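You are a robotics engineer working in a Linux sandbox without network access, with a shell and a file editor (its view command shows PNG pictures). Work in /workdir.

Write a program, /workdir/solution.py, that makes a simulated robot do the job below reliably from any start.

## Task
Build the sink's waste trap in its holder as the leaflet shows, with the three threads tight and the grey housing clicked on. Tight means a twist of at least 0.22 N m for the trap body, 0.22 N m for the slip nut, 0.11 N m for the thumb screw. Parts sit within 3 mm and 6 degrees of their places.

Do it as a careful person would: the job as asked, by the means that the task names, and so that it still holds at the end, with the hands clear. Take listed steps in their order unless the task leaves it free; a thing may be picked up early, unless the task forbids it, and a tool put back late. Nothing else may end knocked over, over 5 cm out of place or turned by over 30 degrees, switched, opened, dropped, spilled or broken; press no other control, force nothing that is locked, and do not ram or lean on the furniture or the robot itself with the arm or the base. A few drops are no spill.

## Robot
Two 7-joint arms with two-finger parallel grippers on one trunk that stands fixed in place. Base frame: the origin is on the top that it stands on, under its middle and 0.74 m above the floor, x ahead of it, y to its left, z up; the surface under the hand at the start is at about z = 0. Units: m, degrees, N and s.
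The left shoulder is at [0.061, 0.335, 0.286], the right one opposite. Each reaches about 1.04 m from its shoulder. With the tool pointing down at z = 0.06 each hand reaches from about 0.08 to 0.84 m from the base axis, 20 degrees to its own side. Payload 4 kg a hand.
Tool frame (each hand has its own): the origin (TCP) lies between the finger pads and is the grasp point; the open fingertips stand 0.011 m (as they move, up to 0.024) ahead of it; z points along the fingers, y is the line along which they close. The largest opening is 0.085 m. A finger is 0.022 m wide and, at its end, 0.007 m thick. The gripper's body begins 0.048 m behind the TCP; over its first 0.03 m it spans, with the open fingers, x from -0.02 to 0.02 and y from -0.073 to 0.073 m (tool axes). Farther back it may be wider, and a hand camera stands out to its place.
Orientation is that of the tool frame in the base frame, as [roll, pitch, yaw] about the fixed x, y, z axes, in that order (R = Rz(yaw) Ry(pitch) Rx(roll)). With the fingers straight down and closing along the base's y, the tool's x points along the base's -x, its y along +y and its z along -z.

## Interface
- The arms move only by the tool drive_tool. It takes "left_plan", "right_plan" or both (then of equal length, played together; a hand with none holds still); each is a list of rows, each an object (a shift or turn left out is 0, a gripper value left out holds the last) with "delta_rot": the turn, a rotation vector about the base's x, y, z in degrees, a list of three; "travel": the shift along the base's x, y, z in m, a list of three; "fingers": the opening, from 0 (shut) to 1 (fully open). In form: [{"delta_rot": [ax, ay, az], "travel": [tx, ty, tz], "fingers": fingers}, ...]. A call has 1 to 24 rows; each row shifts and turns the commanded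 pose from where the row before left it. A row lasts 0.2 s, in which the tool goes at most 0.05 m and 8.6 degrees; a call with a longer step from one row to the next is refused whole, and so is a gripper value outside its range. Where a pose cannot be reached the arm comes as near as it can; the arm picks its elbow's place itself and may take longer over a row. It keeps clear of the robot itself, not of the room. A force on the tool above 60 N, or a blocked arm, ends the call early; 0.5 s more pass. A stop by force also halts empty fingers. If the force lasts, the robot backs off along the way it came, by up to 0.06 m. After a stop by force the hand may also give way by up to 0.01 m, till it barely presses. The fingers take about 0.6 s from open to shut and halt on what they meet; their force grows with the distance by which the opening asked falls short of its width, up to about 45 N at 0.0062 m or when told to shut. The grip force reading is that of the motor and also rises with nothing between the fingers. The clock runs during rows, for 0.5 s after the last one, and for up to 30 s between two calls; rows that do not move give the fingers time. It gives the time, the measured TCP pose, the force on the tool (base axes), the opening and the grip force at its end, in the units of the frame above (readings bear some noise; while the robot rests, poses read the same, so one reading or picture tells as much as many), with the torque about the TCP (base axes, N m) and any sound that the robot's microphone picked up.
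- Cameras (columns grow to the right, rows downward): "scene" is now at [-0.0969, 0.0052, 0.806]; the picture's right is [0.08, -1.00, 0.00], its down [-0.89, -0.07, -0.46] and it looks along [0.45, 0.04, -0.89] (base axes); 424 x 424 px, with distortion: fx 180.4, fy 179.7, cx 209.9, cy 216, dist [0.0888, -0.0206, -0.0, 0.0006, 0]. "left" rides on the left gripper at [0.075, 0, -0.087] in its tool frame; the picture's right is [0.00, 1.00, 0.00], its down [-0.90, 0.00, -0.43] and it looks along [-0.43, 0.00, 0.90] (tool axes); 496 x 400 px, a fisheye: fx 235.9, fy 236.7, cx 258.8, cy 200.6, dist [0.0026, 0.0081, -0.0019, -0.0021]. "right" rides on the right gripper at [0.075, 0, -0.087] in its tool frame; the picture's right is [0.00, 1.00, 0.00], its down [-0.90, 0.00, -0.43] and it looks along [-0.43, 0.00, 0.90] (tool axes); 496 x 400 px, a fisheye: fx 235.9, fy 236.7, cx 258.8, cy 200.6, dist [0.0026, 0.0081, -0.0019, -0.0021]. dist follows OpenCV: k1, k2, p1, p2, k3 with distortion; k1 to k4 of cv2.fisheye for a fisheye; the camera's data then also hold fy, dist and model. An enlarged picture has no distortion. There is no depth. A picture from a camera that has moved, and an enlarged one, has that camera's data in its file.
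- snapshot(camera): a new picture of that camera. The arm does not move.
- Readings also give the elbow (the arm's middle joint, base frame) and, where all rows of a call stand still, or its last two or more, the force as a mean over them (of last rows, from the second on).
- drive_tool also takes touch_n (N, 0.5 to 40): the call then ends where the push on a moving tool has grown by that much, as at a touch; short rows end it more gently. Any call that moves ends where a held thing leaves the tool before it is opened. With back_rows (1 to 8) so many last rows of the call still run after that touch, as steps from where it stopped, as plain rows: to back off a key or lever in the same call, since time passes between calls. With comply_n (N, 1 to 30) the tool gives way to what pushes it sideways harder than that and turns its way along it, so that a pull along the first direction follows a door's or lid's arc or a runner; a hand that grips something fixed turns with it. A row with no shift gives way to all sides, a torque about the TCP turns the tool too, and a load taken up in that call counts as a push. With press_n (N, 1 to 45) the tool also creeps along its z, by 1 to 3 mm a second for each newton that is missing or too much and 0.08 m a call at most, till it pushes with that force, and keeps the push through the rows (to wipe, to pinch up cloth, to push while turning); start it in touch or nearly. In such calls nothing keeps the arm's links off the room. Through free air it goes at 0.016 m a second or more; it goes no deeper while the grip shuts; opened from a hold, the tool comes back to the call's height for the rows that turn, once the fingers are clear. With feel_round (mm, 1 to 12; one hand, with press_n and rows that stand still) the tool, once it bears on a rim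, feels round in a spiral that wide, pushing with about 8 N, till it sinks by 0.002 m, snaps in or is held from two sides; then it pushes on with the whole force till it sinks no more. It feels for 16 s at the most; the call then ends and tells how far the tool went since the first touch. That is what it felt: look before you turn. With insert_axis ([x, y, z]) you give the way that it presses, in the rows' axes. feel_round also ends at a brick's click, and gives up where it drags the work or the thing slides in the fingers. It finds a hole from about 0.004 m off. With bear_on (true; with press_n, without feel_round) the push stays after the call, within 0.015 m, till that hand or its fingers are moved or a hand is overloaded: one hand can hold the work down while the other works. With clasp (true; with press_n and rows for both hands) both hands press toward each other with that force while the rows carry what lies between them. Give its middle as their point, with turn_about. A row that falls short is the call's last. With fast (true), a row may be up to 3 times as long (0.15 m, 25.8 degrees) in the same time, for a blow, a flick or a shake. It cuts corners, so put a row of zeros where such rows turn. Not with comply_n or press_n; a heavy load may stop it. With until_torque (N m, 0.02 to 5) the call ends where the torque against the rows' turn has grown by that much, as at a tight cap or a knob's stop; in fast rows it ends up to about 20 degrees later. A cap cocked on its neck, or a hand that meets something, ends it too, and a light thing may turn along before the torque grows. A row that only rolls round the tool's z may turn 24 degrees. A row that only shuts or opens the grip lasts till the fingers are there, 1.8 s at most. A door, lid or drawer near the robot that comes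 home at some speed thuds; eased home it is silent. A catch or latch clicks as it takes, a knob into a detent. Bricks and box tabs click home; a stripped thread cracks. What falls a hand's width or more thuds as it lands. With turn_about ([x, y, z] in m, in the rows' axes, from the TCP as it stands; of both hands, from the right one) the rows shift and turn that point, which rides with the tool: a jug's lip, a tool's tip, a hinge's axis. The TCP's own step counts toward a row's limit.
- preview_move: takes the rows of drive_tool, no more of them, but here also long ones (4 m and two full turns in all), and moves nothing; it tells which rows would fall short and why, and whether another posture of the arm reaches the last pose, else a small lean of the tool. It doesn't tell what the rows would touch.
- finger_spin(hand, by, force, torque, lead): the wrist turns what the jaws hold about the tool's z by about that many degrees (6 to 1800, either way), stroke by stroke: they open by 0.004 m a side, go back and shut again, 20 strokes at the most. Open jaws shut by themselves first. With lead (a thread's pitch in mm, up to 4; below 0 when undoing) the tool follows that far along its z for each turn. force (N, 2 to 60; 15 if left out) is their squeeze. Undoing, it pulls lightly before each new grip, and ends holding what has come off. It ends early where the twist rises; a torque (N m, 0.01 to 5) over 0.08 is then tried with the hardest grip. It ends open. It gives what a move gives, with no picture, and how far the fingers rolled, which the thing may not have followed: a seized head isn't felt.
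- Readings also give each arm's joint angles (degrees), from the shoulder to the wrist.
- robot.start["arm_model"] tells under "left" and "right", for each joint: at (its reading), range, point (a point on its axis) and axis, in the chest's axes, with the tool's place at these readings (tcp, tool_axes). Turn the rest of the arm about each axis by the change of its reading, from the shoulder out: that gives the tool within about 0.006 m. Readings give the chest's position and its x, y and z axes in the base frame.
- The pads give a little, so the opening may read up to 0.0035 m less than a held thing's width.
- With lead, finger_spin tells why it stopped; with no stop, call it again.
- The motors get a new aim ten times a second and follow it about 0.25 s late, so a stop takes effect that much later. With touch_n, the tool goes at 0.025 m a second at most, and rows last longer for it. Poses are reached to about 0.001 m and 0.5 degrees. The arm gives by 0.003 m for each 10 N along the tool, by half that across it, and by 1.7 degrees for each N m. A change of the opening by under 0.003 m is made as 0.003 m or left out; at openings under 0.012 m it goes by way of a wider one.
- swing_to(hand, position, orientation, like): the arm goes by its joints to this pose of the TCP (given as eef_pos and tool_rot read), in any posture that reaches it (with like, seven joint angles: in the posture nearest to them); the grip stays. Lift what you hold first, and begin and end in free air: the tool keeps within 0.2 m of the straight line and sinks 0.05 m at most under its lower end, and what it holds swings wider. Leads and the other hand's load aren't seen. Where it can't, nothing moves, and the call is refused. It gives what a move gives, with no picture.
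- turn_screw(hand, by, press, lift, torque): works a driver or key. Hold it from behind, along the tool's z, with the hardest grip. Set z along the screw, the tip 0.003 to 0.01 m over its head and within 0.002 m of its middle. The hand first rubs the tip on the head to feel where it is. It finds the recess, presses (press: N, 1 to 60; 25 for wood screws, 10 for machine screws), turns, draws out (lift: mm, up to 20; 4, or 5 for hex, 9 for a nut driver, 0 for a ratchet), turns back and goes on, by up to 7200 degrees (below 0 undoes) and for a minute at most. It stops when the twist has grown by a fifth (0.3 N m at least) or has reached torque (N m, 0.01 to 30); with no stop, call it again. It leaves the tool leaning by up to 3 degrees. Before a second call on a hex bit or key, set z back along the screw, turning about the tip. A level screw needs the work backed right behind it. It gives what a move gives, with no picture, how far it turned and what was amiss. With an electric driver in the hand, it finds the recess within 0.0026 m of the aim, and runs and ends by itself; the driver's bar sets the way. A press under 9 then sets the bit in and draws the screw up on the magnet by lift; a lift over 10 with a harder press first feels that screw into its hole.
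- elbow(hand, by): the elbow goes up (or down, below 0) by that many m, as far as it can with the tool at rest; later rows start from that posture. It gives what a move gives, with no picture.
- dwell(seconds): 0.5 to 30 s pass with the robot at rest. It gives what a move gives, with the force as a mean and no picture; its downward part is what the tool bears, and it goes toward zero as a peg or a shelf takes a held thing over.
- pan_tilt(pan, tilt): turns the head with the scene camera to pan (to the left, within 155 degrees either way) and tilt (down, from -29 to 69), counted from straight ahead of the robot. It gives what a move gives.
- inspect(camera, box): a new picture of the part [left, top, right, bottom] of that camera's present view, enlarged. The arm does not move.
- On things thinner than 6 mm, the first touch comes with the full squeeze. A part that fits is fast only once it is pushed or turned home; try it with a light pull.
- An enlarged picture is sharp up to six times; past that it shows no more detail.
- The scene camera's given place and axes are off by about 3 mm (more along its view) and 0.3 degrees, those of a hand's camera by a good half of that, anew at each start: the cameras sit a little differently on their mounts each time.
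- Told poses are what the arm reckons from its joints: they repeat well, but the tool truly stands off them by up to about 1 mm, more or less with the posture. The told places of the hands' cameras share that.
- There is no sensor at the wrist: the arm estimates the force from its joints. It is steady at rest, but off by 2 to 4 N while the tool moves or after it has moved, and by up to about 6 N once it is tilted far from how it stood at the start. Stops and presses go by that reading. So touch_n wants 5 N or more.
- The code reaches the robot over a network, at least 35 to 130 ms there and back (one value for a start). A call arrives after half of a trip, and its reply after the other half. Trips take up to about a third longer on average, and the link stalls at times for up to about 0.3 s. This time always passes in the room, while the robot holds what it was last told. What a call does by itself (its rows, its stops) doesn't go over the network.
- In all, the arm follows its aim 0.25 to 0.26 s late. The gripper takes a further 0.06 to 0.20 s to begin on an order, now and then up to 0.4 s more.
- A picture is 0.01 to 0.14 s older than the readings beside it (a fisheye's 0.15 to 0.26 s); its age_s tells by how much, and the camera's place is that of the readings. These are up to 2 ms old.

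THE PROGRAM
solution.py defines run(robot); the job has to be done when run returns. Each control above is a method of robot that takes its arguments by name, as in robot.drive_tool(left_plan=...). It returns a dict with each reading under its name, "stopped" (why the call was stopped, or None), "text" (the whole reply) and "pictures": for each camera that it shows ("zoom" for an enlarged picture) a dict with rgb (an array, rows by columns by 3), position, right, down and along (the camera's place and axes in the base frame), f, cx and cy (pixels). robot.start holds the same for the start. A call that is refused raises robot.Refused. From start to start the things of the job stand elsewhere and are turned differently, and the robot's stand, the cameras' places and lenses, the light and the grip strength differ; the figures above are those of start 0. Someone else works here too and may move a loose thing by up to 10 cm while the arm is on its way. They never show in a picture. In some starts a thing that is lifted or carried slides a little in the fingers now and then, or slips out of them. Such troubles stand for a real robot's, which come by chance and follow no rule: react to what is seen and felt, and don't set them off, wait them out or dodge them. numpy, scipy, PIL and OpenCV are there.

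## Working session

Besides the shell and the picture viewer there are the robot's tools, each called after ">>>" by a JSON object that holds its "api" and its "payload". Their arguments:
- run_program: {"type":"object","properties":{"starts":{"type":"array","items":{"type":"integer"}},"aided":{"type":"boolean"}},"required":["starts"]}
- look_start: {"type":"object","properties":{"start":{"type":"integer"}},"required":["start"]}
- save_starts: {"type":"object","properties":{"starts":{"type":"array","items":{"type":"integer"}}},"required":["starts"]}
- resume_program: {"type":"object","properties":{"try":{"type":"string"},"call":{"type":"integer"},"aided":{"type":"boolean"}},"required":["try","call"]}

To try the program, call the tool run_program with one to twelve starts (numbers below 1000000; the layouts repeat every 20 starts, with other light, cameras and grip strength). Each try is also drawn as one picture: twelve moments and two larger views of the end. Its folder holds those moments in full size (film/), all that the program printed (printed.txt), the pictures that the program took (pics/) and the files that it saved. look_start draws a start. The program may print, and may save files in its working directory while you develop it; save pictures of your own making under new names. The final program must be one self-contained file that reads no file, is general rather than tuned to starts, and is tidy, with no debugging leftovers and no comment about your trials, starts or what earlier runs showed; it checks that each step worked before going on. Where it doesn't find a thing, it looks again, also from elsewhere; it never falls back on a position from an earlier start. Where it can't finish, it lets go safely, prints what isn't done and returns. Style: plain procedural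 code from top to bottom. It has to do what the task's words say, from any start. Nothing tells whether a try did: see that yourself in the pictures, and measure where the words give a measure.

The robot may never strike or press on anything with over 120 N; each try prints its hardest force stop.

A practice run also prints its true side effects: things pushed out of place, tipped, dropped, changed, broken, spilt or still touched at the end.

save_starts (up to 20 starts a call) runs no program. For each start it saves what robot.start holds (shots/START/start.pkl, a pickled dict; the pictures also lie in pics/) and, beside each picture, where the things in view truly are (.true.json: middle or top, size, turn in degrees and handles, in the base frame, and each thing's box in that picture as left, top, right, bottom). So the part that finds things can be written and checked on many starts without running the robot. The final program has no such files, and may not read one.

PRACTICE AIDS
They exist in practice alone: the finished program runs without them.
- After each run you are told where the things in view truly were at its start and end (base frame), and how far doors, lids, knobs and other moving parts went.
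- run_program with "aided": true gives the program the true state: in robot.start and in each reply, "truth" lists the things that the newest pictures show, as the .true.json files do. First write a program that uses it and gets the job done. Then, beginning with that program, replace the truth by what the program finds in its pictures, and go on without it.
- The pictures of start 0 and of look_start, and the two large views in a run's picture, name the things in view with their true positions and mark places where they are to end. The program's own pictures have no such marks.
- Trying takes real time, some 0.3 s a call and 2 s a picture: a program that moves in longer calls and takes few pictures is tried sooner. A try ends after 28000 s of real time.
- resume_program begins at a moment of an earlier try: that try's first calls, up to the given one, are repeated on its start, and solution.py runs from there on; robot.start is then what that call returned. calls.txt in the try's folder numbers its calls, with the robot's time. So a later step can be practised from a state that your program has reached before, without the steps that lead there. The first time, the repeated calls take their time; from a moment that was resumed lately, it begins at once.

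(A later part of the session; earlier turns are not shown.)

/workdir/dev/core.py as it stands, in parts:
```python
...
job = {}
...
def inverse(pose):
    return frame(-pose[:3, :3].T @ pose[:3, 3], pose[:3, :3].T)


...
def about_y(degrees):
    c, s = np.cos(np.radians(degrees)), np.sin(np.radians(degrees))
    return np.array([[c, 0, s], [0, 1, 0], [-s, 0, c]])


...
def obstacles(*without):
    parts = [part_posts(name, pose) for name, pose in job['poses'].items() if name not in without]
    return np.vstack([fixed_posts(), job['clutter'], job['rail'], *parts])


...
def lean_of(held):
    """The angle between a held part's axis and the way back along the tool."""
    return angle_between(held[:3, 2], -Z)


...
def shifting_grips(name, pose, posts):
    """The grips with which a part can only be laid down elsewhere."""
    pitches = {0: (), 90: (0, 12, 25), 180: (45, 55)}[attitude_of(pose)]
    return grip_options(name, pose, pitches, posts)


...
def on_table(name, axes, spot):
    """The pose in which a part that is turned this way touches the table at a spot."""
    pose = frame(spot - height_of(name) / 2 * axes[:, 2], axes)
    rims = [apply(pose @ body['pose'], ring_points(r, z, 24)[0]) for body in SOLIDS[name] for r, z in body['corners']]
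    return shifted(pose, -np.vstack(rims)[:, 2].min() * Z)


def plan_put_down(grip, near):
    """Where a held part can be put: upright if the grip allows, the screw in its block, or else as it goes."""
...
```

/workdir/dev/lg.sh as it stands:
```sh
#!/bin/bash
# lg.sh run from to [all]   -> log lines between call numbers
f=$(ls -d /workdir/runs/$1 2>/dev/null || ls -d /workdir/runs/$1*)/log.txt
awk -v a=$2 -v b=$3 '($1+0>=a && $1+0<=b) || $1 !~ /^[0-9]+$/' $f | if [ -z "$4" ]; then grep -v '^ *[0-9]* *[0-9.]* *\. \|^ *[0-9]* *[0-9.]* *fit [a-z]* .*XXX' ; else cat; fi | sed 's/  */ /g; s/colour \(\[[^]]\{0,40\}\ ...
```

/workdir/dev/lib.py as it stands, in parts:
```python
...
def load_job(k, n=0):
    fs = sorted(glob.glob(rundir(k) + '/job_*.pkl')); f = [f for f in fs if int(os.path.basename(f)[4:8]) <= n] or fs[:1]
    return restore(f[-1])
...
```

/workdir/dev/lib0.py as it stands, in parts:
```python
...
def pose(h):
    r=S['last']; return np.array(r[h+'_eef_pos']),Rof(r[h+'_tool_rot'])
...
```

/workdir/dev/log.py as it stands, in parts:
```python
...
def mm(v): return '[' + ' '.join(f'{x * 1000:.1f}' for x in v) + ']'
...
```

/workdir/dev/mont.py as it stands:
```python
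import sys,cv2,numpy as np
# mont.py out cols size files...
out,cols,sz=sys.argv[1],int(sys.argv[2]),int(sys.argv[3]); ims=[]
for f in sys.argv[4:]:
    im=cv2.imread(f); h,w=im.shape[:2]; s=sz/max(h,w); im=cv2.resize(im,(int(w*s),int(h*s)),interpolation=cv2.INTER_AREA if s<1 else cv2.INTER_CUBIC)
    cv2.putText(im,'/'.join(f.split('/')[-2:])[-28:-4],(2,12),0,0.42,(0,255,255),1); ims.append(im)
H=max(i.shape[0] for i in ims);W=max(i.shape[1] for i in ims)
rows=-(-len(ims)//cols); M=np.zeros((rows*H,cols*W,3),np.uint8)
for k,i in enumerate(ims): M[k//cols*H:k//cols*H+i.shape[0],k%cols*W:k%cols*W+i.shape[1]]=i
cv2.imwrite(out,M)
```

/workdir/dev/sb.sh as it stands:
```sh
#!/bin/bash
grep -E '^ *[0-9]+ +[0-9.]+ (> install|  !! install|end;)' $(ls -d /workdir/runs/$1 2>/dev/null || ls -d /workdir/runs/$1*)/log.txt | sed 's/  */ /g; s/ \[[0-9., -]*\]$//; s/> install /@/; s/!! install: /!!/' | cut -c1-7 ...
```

>>> {"api": "run_program", "payload": {"starts": [18,19,2,4], "aided": true}}

```text
start 18: the program ran to its end; ended at 1106 s after 519 calls; force stops 0; side effects: none; picture: runs/047_start18/film.png
truly, at the start (base frame, m): trap cup middle [0.181, -0.114, 0.031], turned 37.0 degrees; cup seal middle [0.18, 0.264, 0.011], turned -94.0 degrees; dip tube middle [0.269, -0.122, 0.03], turned -92.0 degrees; inlet pipe middle [0.213, 0.36, 0.048], turned -105.0 degrees; pipe washer middle [0.265, 0.258, 0.012], turned -94.0 degrees; waste gasket middle [0.35, 0.253, 0.011], turned -94.0 degrees; waste strainer middle [0.272, 0.429, 0.006], turned -166.0 degrees; trap body middle [0.147, 0.02, 0.025], turned -24.0 degrees; slip nut middle [0.019, 0.106, 0.012], turned 170.0 degrees; waste housing middle [0.027, 0.465, 0.023], turned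 170.0 degrees; thumb screw middle [0.24, 0.188, 0.01], turned -97.0 degrees; trap leaflet middle [0.514, 0.082, 0.133], turned -90.0 degrees; soap grate middle [0.278, -0.205, 0.007], turned -86.0 degrees; seal rest middle [0.265, 0.258, 0.005], turned -94.0 degrees; short flask middle [0.338, -0.285, 0.04], turned -90.0 degrees; black pump head middle [0.164, -0.21, 0.009], turned -90.0 degrees
truly, at the end (base frame, m): trap cup middle [0.248, 0.101, 0.043], turned 150.0 degrees; cup seal middle [0.236, 0.197, 0.008], turned -86.0 degrees; dip tube middle [0.269, -0.122, 0.03], turned -92.0 degrees; inlet pipe middle [0.213, 0.36, 0.048], turned -105.0 degrees; pipe washer middle [0.266, 0.258, 0.012], turned -94.0 degrees; waste gasket middle [0.351, 0.253, 0.011], turned -94.0 degrees; waste strainer middle [0.272, 0.429, 0.006], turned -166.0 degrees; trap body middle [0.342, -0.046, 0.025], turned -50.0 degrees; slip nut middle [0.019, 0.106, 0.012], turned 170.0 degrees; waste housing middle [0.027, 0.465, 0.023], turned 170.0 degrees; thumb screw middle [0.246, 0.187, 0.01], turned -8.0 degrees; long pump tube middle [0.308, -0.814, 0.07], turned -90.0 degrees; short pump tube middle [0.308, -0.866, 0.085], turned -90.0 degrees; tall flask middle [0.338, -0.685, 0.055], turned -90.0 degrees; pump block middle [0.308, -0.84, 0.047], turned -90.0 degrees; bristle head middle [0.343, -0.585, 0.023], turned -90.0 degrees
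Setback: injected drop.
Setback: the cup does not go in.
Setback: injected drop.
Setback: the seal is not where it was seen.
Setback: the seal is not where it was seen.
Setback: the seal is not where it was seen.
Setback: the seal is not where it was seen.
Setback: the seal is not where it was seen.
Setback: the seal is not where it was seen.
Setback: no hand can get at the seal.
Not done: seal, tube, body, pipe, washer, nut, housing, gasket, strainer, screw.

start 19: the program ran to its end; ended at 1803 s after 773 calls; force stops 0; side effects: none; picture: runs/047_start19/film.png
truly, at the start (base frame, m): trap cup middle [0.26, -0.251, 0.031], turned 107.0 degrees; cup seal middle [0.214, 0.002, 0.011], turned -94.0 degrees; dip tube middle [0.251, -0.12, 0.03], turned -18.0 degrees; inlet pipe middle [0.434, -0.128, 0.048], turned 99.0 degrees; pipe washer middle [0.299, -0.004, 0.012], turned -94.0 degrees; waste gasket middle [0.384, -0.01, 0.011], turned -94.0 degrees; waste strainer middle [0.484, 0.219, 0.006], turned -21.0 degrees; trap body middle [0.34, -0.369, 0.025], turned -170.0 degrees; slip nut middle [0.158, 0.098, 0.012], turned -170.0 degrees; waste housing middle [0.305, 0.094, 0.023], turned 167.0 degrees; thumb screw middle [0.453, 0.086, 0.01], turned -7.0 degrees; screw block middle [0.288, 0.165, 0.011], turned -90.0 degrees; seal rest middle [0.299, -0.004, 0.005], turned -94.0 degrees; trap leaflet middle [0.622, -0.09, 0.133], turned -90.0 degrees; soap grate middle [0.378, -0.455, 0.007], turned -86.0 degrees
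truly, at the end (base frame, m): trap cup middle [0.348, -0.15, 0.043], turned 32.0 degrees; cup seal middle [0.298, -0.12, 0.01], turned -109.0 degrees; dip tube middle [0.251, -0.12, 0.03], turned -18.0 degrees; inlet pipe middle [0.434, -0.128, 0.048], turned 99.0 degrees; pipe washer middle [0.299, -0.004, 0.012], turned -94.0 degrees; waste gasket middle [0.384, -0.01, 0.011], turned -94.0 degrees; waste strainer middle [0.484, 0.219, 0.006], turned -21.0 degrees; trap body middle [0.34, -0.369, 0.025], turned -170.0 degrees; slip nut middle [0.158, 0.098, 0.012], turned -170.0 degrees; waste housing middle [0.305, 0.094, 0.023], turned 167.0 degrees; thumb screw middle [0.453, 0.086, 0.01], turned -7.0 degrees; bamboo tray middle [0.308, 0.65, 0.018], turned -90.0 degrees; stone stand middle [0.323, -0.732, 0.011], turned -90.0 degrees; black collar middle [0.258, -0.535, 0.013], turned -90.0 degrees; neck seal middle [0.343, -0.545, 0.005], turned -90.0 degrees; black pump head middle [0.265, -0.46, 0.009], turned -90.0 degrees
Setback: injected drop.
Setback: injected drop.
Setback: the seal is nowhere to be seen.
Setback: the seal is nowhere to be seen.
Setback: the seal is nowhere to be seen.
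Setback: the seal is nowhere to be seen.
Setback: the seal is nowhere to be seen.
Setback: the seal is nowhere to be seen.
Setback: the seal is nowhere to be seen.
Not done: seal, tube, body, pipe, washer, nut, housing, gasket, strainer, screw.

start 2: the program ran to its end; ended at 2626 s after 1084 calls; force stops 0; side effects: none; picture: runs/047_start2/film.png
truly, at the start (base frame, m): trap cup middle [0.188, -0.227, 0.031], turned -132.0 degrees; cup seal middle [0.19, 0.081, 0.011], turned -87.0 degrees; dip tube middle [0.232, -0.087, 0.03], turned 144.0 degrees; inlet pipe middle [0.294, 0.009, 0.048], turned 30.0 degrees; pipe washer middle [0.275, 0.085, 0.012], turned -87.0 degrees; waste gasket middle [0.36, 0.089, 0.011], turned -87.0 degrees; waste strainer middle [0.447, 0.244, 0.006], turned 4.0 degrees; trap body middle [0.34, -0.188, 0.025], turned 154.0 degrees; slip nut middle [0.454, -0.047, 0.012], turned 138.0 degrees; waste housing middle [0.106, 0.205, 0.023], turned -27.0 degrees; thumb screw middle [0.348, 0.325, 0.01], turned 74.0 degrees; trap leaflet middle [0.622, 0.01, 0.133], turned -90.0 degrees; screw block middle [0.288, 0.265, 0.011], turned -90.0 degrees; soap grate middle [0.378, -0.355, 0.007], turned -86.0 degrees; black pump head middle [0.265, -0.36, 0.009], turned -90.0 degrees; short flask middle [0.438, -0.435, 0.04], turned -90.0 degrees
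truly, at the end (base frame, m): trap cup middle [0.348, -0.05, 0.043], turned -92.0 degrees; inlet pipe middle [0.348, -0.05, 0.145], turned 46.0 degrees; waste gasket middle [0.363, 0.09, 0.011], turned -87.0 degrees; waste strainer middle [0.447, 0.244, 0.006], turned 4.0 degrees; trap body middle [0.346, -0.067, 0.102], turned -96.0 degrees; slip nut middle [0.348, -0.05, 0.141], turned 122.0 degrees; waste housing middle [0.291, 0.451, 0.025], turned -168.0 degrees; thumb screw middle [0.348, 0.325, 0.01], turned 74.0 degrees; bamboo tray middle [0.308, 0.75, 0.018], turned -90.0 degrees; stone stand middle [0.323, -0.632, 0.011], turned -90.0 degrees; black collar middle [0.258, -0.435, 0.013], turned -90.0 degrees; tall flask middle [0.438, -0.835, 0.055], turned -90.0 degrees; bristle head middle [0.443, -0.735, 0.023], turned -90.0 degrees; long pump tube middle [0.408, -0.964, 0.07], turned -90.0 degrees; neck seal middle [0.343, -0.445, 0.005], turned -90.0 degrees; soap block middle [0.443, -0.535, 0.014], turned -6.0 degrees
Setback: injected drop.
Setback: injected drop.
Setback: injected drop.
Setback: the arm was stopped: stopped (right hand): the held thing left the tool; the commanded pose is now the measured one.
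Setback: the tube is not where it was seen.
Setback: injected drop.
Setback: injected drop.
Setback: the body is not where it was seen.
Setback: injected drop.
Setback: the arm was stopped: stopped (right hand): the held thing left the tool; the commanded pose is now the measured one.
Setback: injected drop.
Setback: injected drop.
Setback: no hand can get at the housing.
Setback: the housing is nowhere to be seen.
Setback: no hand can get at the housing.
Setback: the housing is nowhere to be seen.
Setback: no hand can get at the housing.
Setback: the housing is nowhere to be seen.
Setback: the housing is not where it was seen.
Not done: housing, gasket, strainer, screw.

start 4: the program ran to its end; ended at 2460 s after 1081 calls; force stops 0; side effects: none; picture: runs/047_start4/film.png
truly, at the start (base frame, m): trap cup middle [0.075, -0.167, 0.031], turned 141.0 degrees; cup seal middle [0.24, 0.031, 0.011], turned -89.0 degrees; dip tube middle [0.22, -0.198, 0.03], turned 54.0 degrees; inlet pipe middle [0.254, 0.102, 0.048], turned 1.0 degrees; pipe washer middle [0.325, 0.033, 0.012], turned -89.0 degrees; waste gasket middle [0.41, 0.034, 0.011], turned -89.0 degrees; waste strainer middle [0.007, 0.117, 0.006], turned -80.0 degrees; trap body middle [0.39, -0.095, 0.026], turned 158.0 degrees; slip nut middle [0.156, -0.035, 0.012], turned -4.0 degrees; waste housing middle [0.398, 0.258, 0.023], turned -28.0 degrees; thumb screw middle [0.37, 0.156, 0.01], turned 129.0 degrees; trap leaflet middle [0.573, -0.015, 0.133], turned -89.0 degrees; seal rest middle [0.325, 0.033, 0.005], turned -89.0 degrees; soap grate middle [0.328, -0.405, 0.007], turned -86.0 degrees; short flask middle [0.388, -0.485, 0.04], turned -90.0 degrees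; screw block middle [0.238, 0.215, 0.011], turned -90.0 degrees
truly, at the end (base frame, m): trap cup middle [0.298, -0.1, 0.043], turned 147.0 degrees; cup seal middle [0.24, -0.089, 0.01], turned -100.0 degrees; inlet pipe middle [0.298, -0.099, 0.145], turned 27.0 degrees; pipe washer middle [0.435, 0.038, 0.014], turned -86.0 degrees; waste gasket middle [0.408, 0.034, 0.011], turned -89.0 degrees; waste strainer middle [0.007, 0.117, 0.006], turned -80.0 degrees; trap body middle [0.303, -0.116, 0.102], turned -74.0 degrees; slip nut middle [0.154, -0.02, 0.012], turned -5.0 degrees; waste housing middle [0.398, 0.258, 0.023], turned -28.0 degrees; thumb screw middle [0.37, 0.156, 0.01], turned 129.0 degrees; bamboo tray middle [0.258, 0.7, 0.018], turned -90.0 degrees; stone stand middle [0.273, -0.682, 0.011], turned -90.0 degrees; black collar middle [0.208, -0.485, 0.013], turned -90.0 degrees; bristle head middle [0.393, -0.785, 0.023], turned -90.0 degrees; neck seal middle [0.293, -0.495, 0.005], turned -90.0 degrees; soap block middle [0.393, -0.585, 0.014], turned -6.0 degrees
Setback: injected drop.
Setback: injected drop.
Setback: something is in the way of the fingers.
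Setback: injected drop.
Setback: the tube does not go in.
Setback: injected drop.
Setback: injected drop.
Setback: injected drop.
Setback: the washer is nowhere to be seen.
Setback: the washer is nowhere to be seen.
Setback: the washer is nowhere to be seen.
Setback: the washer is nowhere to be seen.
Setback: the washer is nowhere to be seen.
Setback: the washer is nowhere to be seen.
Setback: the washer is nowhere to be seen.
Not done: washer, nut, housing, gasket, strainer, screw.
```

```bash
cd /workdir/dev; for s in 18 19 2 4; do ./sb.sh 047_start$s | sed 's/the \([a-z]*\) is nowhere to be seen/NOWH/g; s/injected drop/DROP/g; s/is not where it was seen/NOTWH/g'; grep DROP ../runs/047_start$s/log.txt | sed 's/  */ /g' | cut -c1-70 | tr '\n' ';'; echo; ls ../runs/047_start$s/film | tail -3 | tr '\n' ' '; done
```

```text
54@cup;93 !!DROP;95@cup;146 !!the cup does not go in;148@cup;173@seal;191 !!DROP;193@seal;244 !!the seal NOTWH;246@seal;290 !!the seal NOTWH;292@seal;338 !!the seal NOTWH;340@seal;385 !!the seal NOTWH;387@seal;431 !!the seal NOTWH;433@seal;477 !!the seal NOTWH;479@seal;515 !!no hand can get at the seal;519 end; real 527 cpu 123;
 91 215.7 DROP cup [198.6 -91.0 58.6] tilt 0.0 yaw 0; 189 385.0 DROP seal [224.8 185.4 104.3] tilt 0.1 yaw 0;
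09_944s.png 10_1001s.png 11_1106s.png 59@cup;77 !!DROP;79@cup;179@seal;193 !!DROP;195@seal;277 !!NOWH;277@seal;359 !!NOWH;359@seal;441 !!NOWH;441@seal;523 !!NOWH;523@seal;605 !!NOWH;605@seal;687 !!NOWH;687@seal;769 !!NOWH;771 end; real 768 cpu 165;
 75 172.9 DROP cup [311.2 -200.9 53.7] tilt 0.1 yaw 0; 191 419.4 DROP seal [312.8 -118.5 110.0] tilt 0.0 yaw 0;
09_1318s.png 10_1521s.png 11_1803s.png 57@cup;74 !!DROP;76@cup;124@seal;141 !!DROP;143@seal;180@tube;197 !!DROP;199@tube;250 !!the arm was stopped: stopped (right hand): the held thing;252@tube;292 !!the tube NOTWH;294@tube;351@body;369 !!DROP;371@body;393 !!DROP;395@body;428 !!the body NOTWH;430@body;518@pipe;551@washer;566 !!DROP;568@washer;591 !!the arm was stopped: stopped (right hand): the held thin;593@washer;631@nut;651 !!DROP;653@nut;711@housing;726 !!DROP;728@housing;738 !!no hand can get at the housing;740@housing;823 !!NOWH;823@housing;830 !!no hand can get at the housing;832@housing;969 !!NOWH;969@housing;976 !!no hand can get at the housing;978@housing;1051 !!NOWH;1051@housing;1079 !!the housing NOTWH;1083 end; real 1284 cpu 368;
 72 164.7 DROP cup [207.5 -215.6 58.4] tilt 0.1 yaw 5; 139 297.9 DROP seal [239.7 29.7 127.4] tilt 7.4 yaw -122; 195 395.2 DROP tube [254.8 -76.4 70.6] tilt 0.4 yaw 0; 367 778.8 DROP pipe [226.1 -11.7 47.0] tilt 0.0 yaw -0; 391 822.5 DROP body [343.6 -210.6 279.4] tilt 85.0 yaw 153; 564 1283.5 DROP washer [279.5 81.8 149.2] tilt 0.1 yaw -0; 649 1439.0 DROP nut [458.3 -45.9 82.2] tilt 0.1 yaw 0; 724 1669.2 DROP housing [265.7 99.1 140.5] tilt 0.7 yaw 0;
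09_1917s.png 10_2248s.png 11_2626s.png 55@cup;70 !!DROP;72@cup;168@seal;189 !!DROP;191@seal;202 !!something is in the way of the fingers;204@seal;204@tube;223 !!DROP;225@tube;306 !!the tube does not go in;308@tube;320@body;366 !!DROP;368@body;452@pipe;471 !!DROP;473@pipe;533@washer;547 !!DROP;549@washer;622 !!NOWH;622@washer;698 !!NOWH;698@washer;774 !!NOWH;774@washer;850 !!NOWH;850@washer;926 !!NOWH;926@washer;1002 !!NOWH;1002@washer;1078 !!NOWH;1080 end; real 1018 cpu 183;
 68 165.2 DROP cup [160.0 -155.4 73.2] tilt 0.0 yaw 0; 187 393.0 DROP seal [298.4 -99.2 117.2] tilt 0.1 yaw -0; 221 465.7 DROP tube [288.7 -115.0 94.3] tilt 0.0 yaw -0; 364 751.4 DROP body [314.7 -237.4 85.8] tilt 0.2 yaw -134; 469 1076.0 DROP pipe [277.1 56.4 84.4] tilt 0.1 yaw -0; 545 1212.8 DROP washer [323.4 -23.0 158.7] tilt 0.1 yaw 0;
09_1767s.png 10_2123s.png 11_2460s.png 
```

```bash
cd /workdir/dev; W=170 ./lg.sh 047_start4 187 206; W=170 ./lg.sh 047_start18 191 250 | grep -v '> '; ls ../runs/047_start4/v020*.jpg ../runs/047_start18/v02[0-4]*.jpg;  W=170 ./lg.sh 047_start2 724 830 | grep -v '> \|missing'; ls ../runs/047_start2/v07[3-9]*.jpg
```

```text
 187 393.0 DROP seal [298.4 -99.2 117.2] tilt 0.1 yaw -0
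 189 395.5 !! line_up: injected drop 
 189 395.5 !! set_in: injected drop 
 189 395.5 !! install: injected drop 
 189 395.5 > withdraw 
 191 400.1 > install seal
 191 400.1 > look_where_left seal
 191 400.1 > stand_over_trap seal
 193 406.6 > look_in_trap left seal
 194 406.6 fit seal q=0.86 [293.4 -97.5 68.4] tilt 23.5 yaw -4 | TRUE [291.0 -97.0 70.0] tilt 32 yaw -94.0 z [49.0 92.0] err [1.7 -1.0 0.2]
 194 406.6 < look_in_trap [293.4 -97.5 68.4] tilt 23.5 yaw -4
 194 406.6 > pick_up seal right lean 24 w 3.7 room 25.0
 200 424.2 > look_in_trap right seal
 201 424.2 fit seal q=0.84 [297.5 -100.4 54.9] tilt 22.4 yaw -4 | TRUE [291.0 -97.0 70.0] tilt 32 yaw -94.0 z [49.0 92.0] err [6.2 -2.7 -13.3]
 201 424.2 < look_in_trap [297.5 -100.4 54.9] tilt 22.4 yaw -4
 202 429.6 !! pick_up: something is in the way of the fingers
 202 429.6 !! install: something is in the way of the fingers
 202 429.6 > withdraw 
 204 433.3 > install seal
 204 433.3 > install tube
 204 433.3 > pick_up tube left lean 0 w 32.0 room 25.0
 191 387.5 !! line_up: injected drop 
 191 387.5 !! set_in: injected drop 
 191 387.5 !! install: injected drop 
 201 411.5 found seal [234.9 196.4 9.0] tilt 0.0 yaw 0
 201 411.5 missing []
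 204 416.1 fit seal q=0.60 [235.4 196.3 0.0] tilt 0.0 yaw 0 | TRUE [236.0 197.0 8.0] tilt 14 yaw -86.0 z [-2.0 19.0] err [-0.6 -0.7 -6.0]
 204 416.1 !! look_at: the seal is not where it was seen
 208 420.3 missing ['seal']
 220 431.6 missing ['seal']
 224 443.8 missing ['seal']
 229 460.0 missing ['seal']
 233 467.3 found seal [230.9 194.3 0.0] tilt 0.0 yaw 0
 233 467.3 missing []
 236 472.9 fit seal q=0.62 [235.5 197.3 9.0] tilt 0.0 yaw 0 | TRUE [236.0 197.0 8.0] tilt 14 yaw -86.0 z [-2.0 19.0] err [-0.5 0.3 2.9]
 236 472.9 < look_at [235.5 197.3 9.0] tilt 0.0 yaw 0
 244 497.2 fit seal q=0.44 [235.1 198.1 9.0] tilt 0.0 yaw 0 | TRUE [236.0 197.0 8.0] tilt 14 yaw -86.0 z [-2.0 19.0] err [-0.9 1.1 2.9]
 244 497.2 !! look_at: the seal is not where it was seen
 244 497.2 !! pick_up: the seal is not where it was seen
 244 497.2 !! install: the seal is not where it was seen
../runs/047_start18/v0204_seal.jpg
../runs/047_start18/v0236_seal.jpg
../runs/047_start18/v0244_seal.jpg
../runs/047_start4/v0201_seal.jpg
 724 1669.2 DROP housing [265.7 99.1 140.5] tilt 0.7 yaw 0
 726 1671.9 !! line_up: injected drop 
 726 1671.9 !! set_in: injected drop 
 726 1671.9 !! install: injected drop 
 735 1692.3 found housing [152.4 166.3 46.0] tilt 180.0 yaw 180
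 738 1697.6 fit housing q=0.59 [151.9 166.6 46.0] tilt 180.0 yaw 180 | TRUE [151.0 166.0 23.0] tilt 180 yaw 149.0 z [0.0 46.0] err [0.9 0.6 0.0]
 738 1697.6 < look_at [151.9 166.6 46.0] tilt 180.0 yaw 180 
 738 1697.6 !! regrip: no hand can get at the housing 
 738 1697.6 !! install: no hand can get at the housing 
 768 1772.0 fit block q=0.74 [288.7 265.8 0.0] tilt 0.0 yaw -0 | TRUE [288.0 265.0 11.0] tilt 0 yaw -90.0 z [0.0 22.0] err [0.7 0.8 0.0]
 768 1772.0 < look_at [288.7 265.8 0.0] tilt 0.0 yaw -0 
 771 1788.1 fit screw q=0.51 [354.1 345.4 10.1] tilt 90.0 yaw -106 | TRUE [348.0 325.0 10.0] tilt 90 yaw 74.0 z [0.0 20.0] err [0.6 0.7 0.1]
 771 1788.1 < look_at [354.1 345.4 10.1] tilt 90.0 yaw -106 
 775 1806.2 fit strainer q=0.66 [447.2 244.4 0.0] tilt 0.0 yaw 0 | TRUE [447.0 244.0 6.0] tilt 0 yaw 4.0 z [0.0 12.0] err [0.2 0.4 0.0]
 775 1806.2 < look_at [447.2 244.4 0.0] tilt 0.0 yaw 0 
 823 1949.3 !! search: the housing is nowhere to be seen 
 823 1949.3 !! install: the housing is nowhere to be seen 
 827 1954.2 found housing [152.0 166.2 46.0] tilt 180.0 yaw 180
 830 1959.5 fit housing q=0.60 [152.0 166.7 46.0] tilt 180.0 yaw 180 | TRUE [151.0 166.0 23.0] tilt 180 yaw 149.0 z [0.0 46.0] err [1.0 0.7 0.0]
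 830 1959.5 < look_at [152.0 166.7 46.0] tilt 180.0 yaw 180 
 830 1959.5 !! regrip: no hand can get at the housing 
 830 1959.5 !! install: no hand can get at the housing 
../runs/047_start2/v0738_housing.jpg
../runs/047_start2/v0768_block.jpg
../runs/047_start2/v0771_screw.jpg
../runs/047_start2/v0775_strainer.jpg
```

```bash
cd /workdir/dev; W=190 ./lg.sh 047_start2 197 300 | grep -v '> \|missing\|< look\|!! [psrl]'; W=190 ./lg.sh 047_start2 566 600 | grep -v '> \|missing\|< look\|!! [psrl]';  W=190 ./lg.sh 047_start18 93 173 | grep -v '> \|missing\|< look\|!! [psrl]'; W=190 ./lg.sh 047_start4 223 320 | grep -v '> \|missing\|< look\|!! [psrl]'
```

```text
 197 397.9 !! install: injected drop 
 203 405.6 found tube [259.3 -107.9 15.9] tilt 87.0 yaw -91
 206 410.3 fit tube q=0.64 [258.9 -108.6 15.9] tilt 87.0 yaw -91 | TRUE [258.0 -139.0 18.0] tilt 87 yaw 175.0 z [-18.0 54.0] err [0.3 0.5 -0.6]
 213 430.8 fit tube q=0.73 [259.6 -109.1 15.9] tilt 87.0 yaw -92 | TRUE [258.0 -139.0 18.0] tilt 87 yaw 175.0 z [-18.0 54.0] err [0.6 -0.1 -0.6]
 226 455.7 held tube q=0.81 [226.8 -174.2 58.3] tilt 93.2 yaw -63 moved [1.3 2.1 2.1] | TRUE [211.0 -150.0 57.0] tilt 92 yaw 34.0 z [21.0 92.0] err [0.2 1.4 -0.4]
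 233 466.7 fit tube q=0.66 [225.5 -178.2 15.9] tilt 90.0 yaw -152 | TRUE [210.0 -152.0 18.0] tilt 87 yaw 27.0 z [-18.0 54.0] err [1.3 0.2 -2.1]
 240 485.7 fit tube q=0.53 [225.9 -179.1 15.9] tilt 90.0 yaw -150 | TRUE [210.0 -152.0 18.0] tilt 87 yaw 27.0 z [-18.0 54.0] err [0.8 -1.2 -2.1]
 250 511.4 !! install: the arm was stopped: stopped (right hand): the held thing left the tool; the commanded pose is now the measured one 
 258 532.7 found tube [325.2 489.9 15.9] tilt 87.0 yaw -120
 261 551.2 fit tube q=0.61 [295.4 439.7 15.9] tilt 87.0 yaw 58 | TRUE [310.0 465.0 18.0] tilt 87 yaw 145.0 z [-18.0 54.0] err [1.2 0.2 -0.6]
 265 571.9 fit tube q=0.68 [294.9 439.7 15.9] tilt 87.0 yaw 58 | TRUE [310.0 465.0 18.0] tilt 87 yaw 145.0 z [-18.0 54.0] err [0.7 0.2 -0.6]
 279 606.0 held tube q=0.73 [283.8 507.0 56.4] tilt 89.8 yaw -59 moved [0.1 1.5 0.3] | TRUE [309.0 491.0 57.0] tilt 90 yaw 60.0 z [22.0 91.0] err [0.7 1.0 -0.5]
 288 620.0 fit tube q=0.61 [280.5 500.3 15.9] tilt 90.0 yaw -118 | TRUE [306.0 486.0 18.0] tilt 87 yaw 59.0 z [-18.0 54.0] err [1.1 0.3 -2.1]
 292 630.5 fit tube q=0.48 [276.0 503.2 15.9] tilt 90.0 yaw -119 | TRUE [306.0 486.0 18.0] tilt 87 yaw 59.0 z [-18.0 54.0] err [-3.7 2.8 -2.1]
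 292 630.5 !! install: the tube is not where it was seen 
 298 645.4 found tube [279.6 475.7 15.9] tilt 87.0 yaw -2
 566 1286.0 !! install: injected drop 
 572 1296.8 found washer [213.3 81.4 0.0] tilt 0.0 yaw 0
 575 1301.1 fit washer q=0.86 [214.7 81.7 9.0] tilt 0.0 yaw 0 | TRUE [214.0 81.0 12.0] tilt 180 yaw -107.0 z [9.0 15.0] err [0.7 0.7 0.0]
 584 1322.6 fit washer q=0.87 [214.1 82.3 9.0] tilt 0.0 yaw 0 | TRUE [214.0 81.0 12.0] tilt 180 yaw -107.0 z [9.0 15.0] err [0.1 1.3 0.0]
 591 1334.2 !! install: the arm was stopped: stopped (right hand): the held thing left the tool; the commanded pose is now the measured one 
 600 1355.0 found washer [241.7 44.9 0.0] tilt 0.0 yaw 0
 93 218.4 !! install: injected drop 
 103 240.3 found cup [184.7 -104.6 0.0] tilt 0.0 yaw 0
 106 248.7 fit cup q=0.81 [185.9 -101.9 0.0] tilt 0.0 yaw 0 | TRUE [186.0 -103.0 31.0] tilt 0 yaw 39.0 z [0.0 62.0] err [-0.1 1.1 0.0]
 114 270.3 fit cup q=0.76 [186.1 -102.4 0.0] tilt 0.0 yaw 0 | TRUE [186.0 -103.0 31.0] tilt 0 yaw 39.0 z [0.0 62.0] err [0.1 0.6 0.0]
 127 288.9 held cup q=0.69 [246.3 101.5 49.0] tilt 0.7 yaw 0 moved [-0.9 0.9 0.8] | TRUE [248.0 101.0 79.0] tilt 0 yaw 39.0 z [48.0 111.0] err [-1.3 0.4 1.0]
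 131 292.8 held cup q=0.69 [247.2 100.2 35.0] tilt 0.5 yaw -0 moved [-0.1 -0.2 -0.0] | TRUE [248.0 100.0 65.0] tilt 1 yaw 39.0 z [34.0 97.0] err [-0.9 0.4 1.0]
 137 302.3 < lower 22.1 
 146 315.8 < lower 16.4 
 146 315.8 !! install: the cup does not go in 
 151 321.1 held cup q=0.70 [247.6 101.2 48.1] tilt 0.5 yaw 55 moved [0.1 0.5 0.0] | TRUE [248.0 102.0 79.0] tilt 1 yaw 94.0 z [47.0 110.0] err [-0.6 -0.6 0.1]
 155 325.0 held cup q=0.70 [248.1 99.8 34.5] tilt 0.1 yaw 55 moved [0.2 0.1 0.1] | TRUE [248.0 100.0 65.0] tilt 1 yaw 94.0 z [34.0 96.0] err [0.0 -0.2 0.5]
 161 334.4 < lower 21.5 
 170 348.1 < lower 12.6 
 173 351.9 fit cup q=0.76 [247.4 100.7 12.5] tilt 0.0 yaw 0 | TRUE [248.0 101.0 43.0] tilt 0 yaw 150.0 z [12.0 74.0] err [-0.6 -0.3 0.5]
 223 468.2 !! install: injected drop 
 228 474.5 fit tube q=0.12 [297.1 -100.4 90.6] tilt 0.0 yaw 0 | TRUE [345.0 -182.0 18.0] tilt 87 yaw 88.0 z [-18.0 54.0] err [-47.9 81.6 102.6]
 235 492.6 found tube [372.8 -180.4 15.9] tilt 87.0 yaw -179
 238 497.5 fit tube q=0.61 [314.4 -181.8 15.9] tilt 87.0 yaw 2 | TRUE [345.0 -182.0 18.0] tilt 87 yaw 88.0 z [-18.0 54.0] err [-0.7 1.3 -0.6]
 242 509.1 fit tube q=0.72 [314.2 -182.0 15.9] tilt 87.0 yaw 2 | TRUE [345.0 -182.0 18.0] tilt 87 yaw 88.0 z [-18.0 54.0] err [-0.9 1.0 -0.6]
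 250 523.6 held tube q=0.81 [380.9 -290.5 57.2] tilt 90.8 yaw 158 moved [0.8 -0.6 1.2] | TRUE [412.0 -291.0 57.0] tilt 91 yaw 91.0 z [22.0 92.0] err [-1.1 0.7 -0.2]
 256 533.3 fit tube q=0.66 [378.5 -289.6 15.9] tilt 90.0 yaw 88 | TRUE [410.0 -291.0 18.0] tilt 87 yaw 86.0 z [-18.0 54.0] err [-1.5 0.5 -2.1]
 260 541.1 fit tube q=0.60 [378.7 -289.8 15.9] tilt 90.0 yaw 90 | TRUE [410.0 -291.0 18.0] tilt 87 yaw 86.0 z [-18.0 54.0] err [-1.3 1.0 -2.1]
 271 565.9 held tube q=0.75 [171.9 -210.5 40.7] tilt 1.5 yaw 150 moved [1.9 -0.2 0.8] | TRUE [173.0 -212.0 69.0] tilt 1 yaw -164.0 z [38.0 100.0] err [-0.4 1.1 1.7]
 279 578.3 fit tube q=0.58 [166.6 -208.4 0.0] tilt 0.0 yaw 150 | TRUE [171.0 -211.0 30.0] tilt 0 yaw -165.0 z [0.0 60.0] err [-4.4 2.6 0.0]
 288 595.7 fit tube q=0.75 [172.1 -210.7 0.0] tilt 0.0 yaw 150 | TRUE [171.0 -211.0 30.0] tilt 0 yaw -165.0 z [0.0 60.0] err [1.1 0.3 0.0]
 298 609.8 held tube q=0.71 [298.3 -98.1 98.8] tilt 0.6 yaw 150 moved [0.6 0.8 -0.3] | TRUE [297.0 -99.0 129.0] tilt 0 yaw -165.0 z [99.0 159.0] err [1.3 0.5 -0.2]
 302 613.5 held tube q=0.71 [297.2 -99.6 86.6] tilt 0.2 yaw 150 moved [-0.1 -0.0 -0.1] | TRUE [296.0 -100.0 117.0] tilt 0 yaw -165.0 z [87.0 147.0] err [1.2 0.5 -0.4]
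 304 617.8 < lower 71.0 
 306 636.2 < lower 70.8 
 306 636.2 !! install: the tube does not go in 
 311 641.2 held tube q=0.71 [297.0 -99.2 99.4] tilt 1.6 yaw 151 moved [-1.3 -0.2 0.3] | TRUE [297.0 -99.0 130.0] tilt 2 yaw -164.0 z [99.0 161.0] err [0.8 -0.1 -0.6]
 315 645.0 held tube q=0.69 [296.6 -99.1 85.7] tilt 0.5 yaw 151 moved [0.1 0.3 -0.0] | TRUE [296.0 -100.0 116.0] tilt 0 yaw -164.0 z [86.0 146.0] err [0.8 0.7 -0.3]
 317 652.2 < lower 36.8 
 320 655.2 fit tube q=0.73 [298.1 -98.4 37.2] tilt 0.0 yaw 0 | TRUE [297.0 -99.0 67.0] tilt 0 yaw -164.0 z [37.0 97.0] err [1.1 0.6 0.2]
```

```bash
cd /workdir/dev; R=../runs/047_start; python3 mont.py /tmp/m.png 3 420 ${R}4/v0194_seal.jpg ${R}4/v0201_seal.jpg ${R}18/v0204_seal.jpg ${R}18/v0244_seal.jpg ${R}2/v0738_housing.jpg ${R}2/v0771_screw.jpg
```

```text
(no output)
```

View /tmp/m.png

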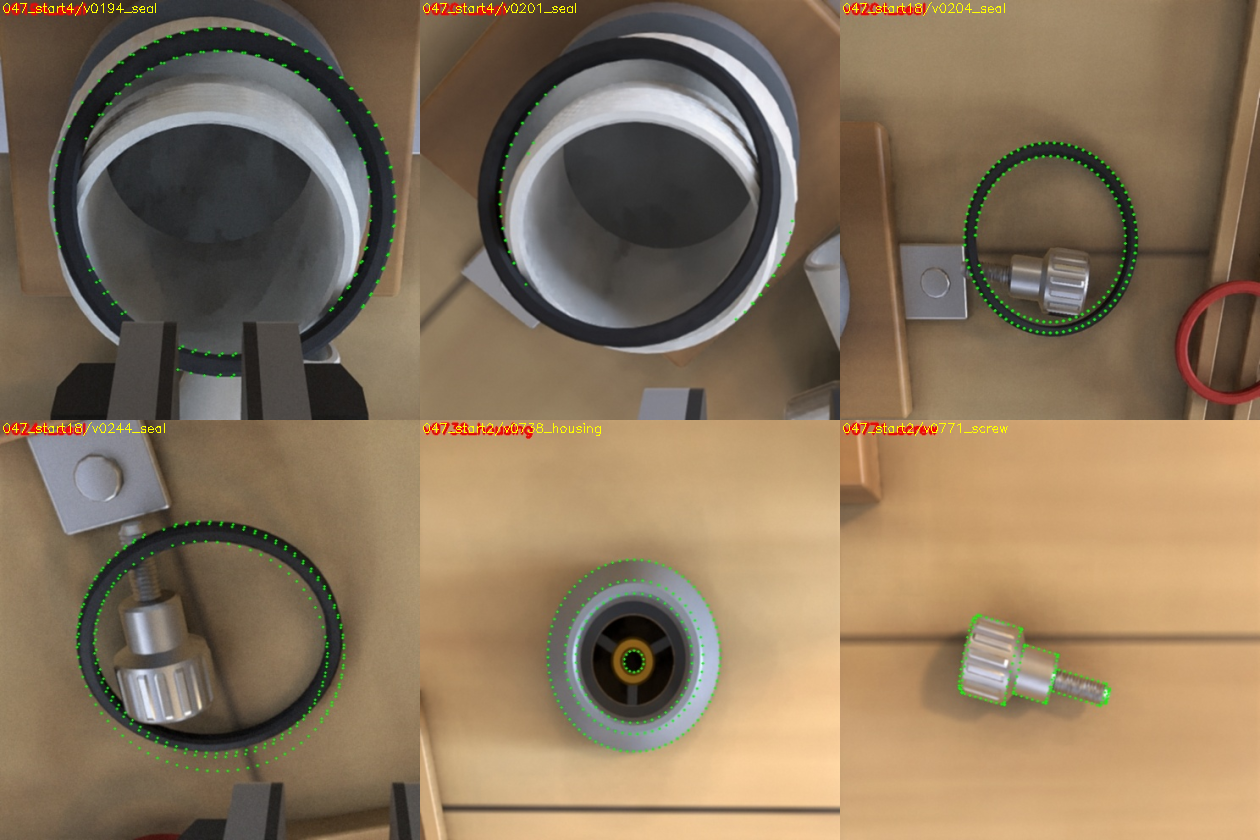

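```bash
cd /workdir/dev; cat > /tmp/c.py <<'E'
exec(open('/workdir/dev/lib.py').read())
load_job('047_start2', 740); job['steadying'] = None
job['poses']['housing'] = pose = on_table('housing', about_y(180), np.array([.152, .166, 0]))
job['clutter'] = job['clutter'][np.hypot(job['clutter'][:, 0] - .152, job['clutter'][:, 1] - .166) > .05]
posts = obstacles('housing')
t0 = time.time(); G = shifting_grips('housing', pose, posts); print(len(G), time.time() - t0)
for g in G[:6]:
    t0 = time.time(); r = plan_put_down(g, pose[:3, 3]); print(g['hand'], round(g['room'], 4), round(lean_of(g['held'])), mm((pose @ inverse(g['held']))[:3, 3]), r[0], round(time.time() - t0, 1))
load_job('047_start2', 740); c = job['clutter']; print(c[np.hypot(c[:, 0] - .152, c[:, 1] - .166) < .1].round(3))
E
OMP_NUM_THREADS=1 python3 /tmp/c.py
```

```text
37 0.6414401531219482
right 0.025 135 [158.9 162.0 23.4] -0.00795956291130847 1.0
right 0.025 135 [159.7 163.9 23.4] -0.00795956291136703 0.9
right 0.025 135 [159.7 168.1 23.4] -0.007959562912015054 0.9
left 0.0202 135 [159.7 168.1 23.4] -0.00795956291012832 1.5
right 0.025 135 [160.0 166.0 23.4] -0.007959562911308431 1.1
left 0.0208 135 [159.7 163.9 23.4] -0.007959562911535187 1.5
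[[0.079 0.195 0.007 0.    0.15 ]
 [0.079 0.186 0.007 0.    0.15 ]
 [0.07  0.213 0.007 0.    0.036]
 [0.07  0.204 0.007 0.    0.15 ]
 [0.07  0.195 0.007 0.    0.15 ]
 [0.07  0.186 0.007 0.    0.15 ]
 [0.062 0.204 0.007 0.    0.066]
 [0.062 0.195 0.007 0.    0.15 ]
 [0.062 0.186 0.007 0.    0.15 ]
 [0.062 0.178 0.007 0.    0.15 ]
 [0.062 0.169 0.007 0.    0.024]
 [0.053 0.178 0.007 0.    0.15 ]
 [0.053 0.169 0.007 0.    0.15 ]
 [0.053 0.16  0.007 0.    0.072]]
```

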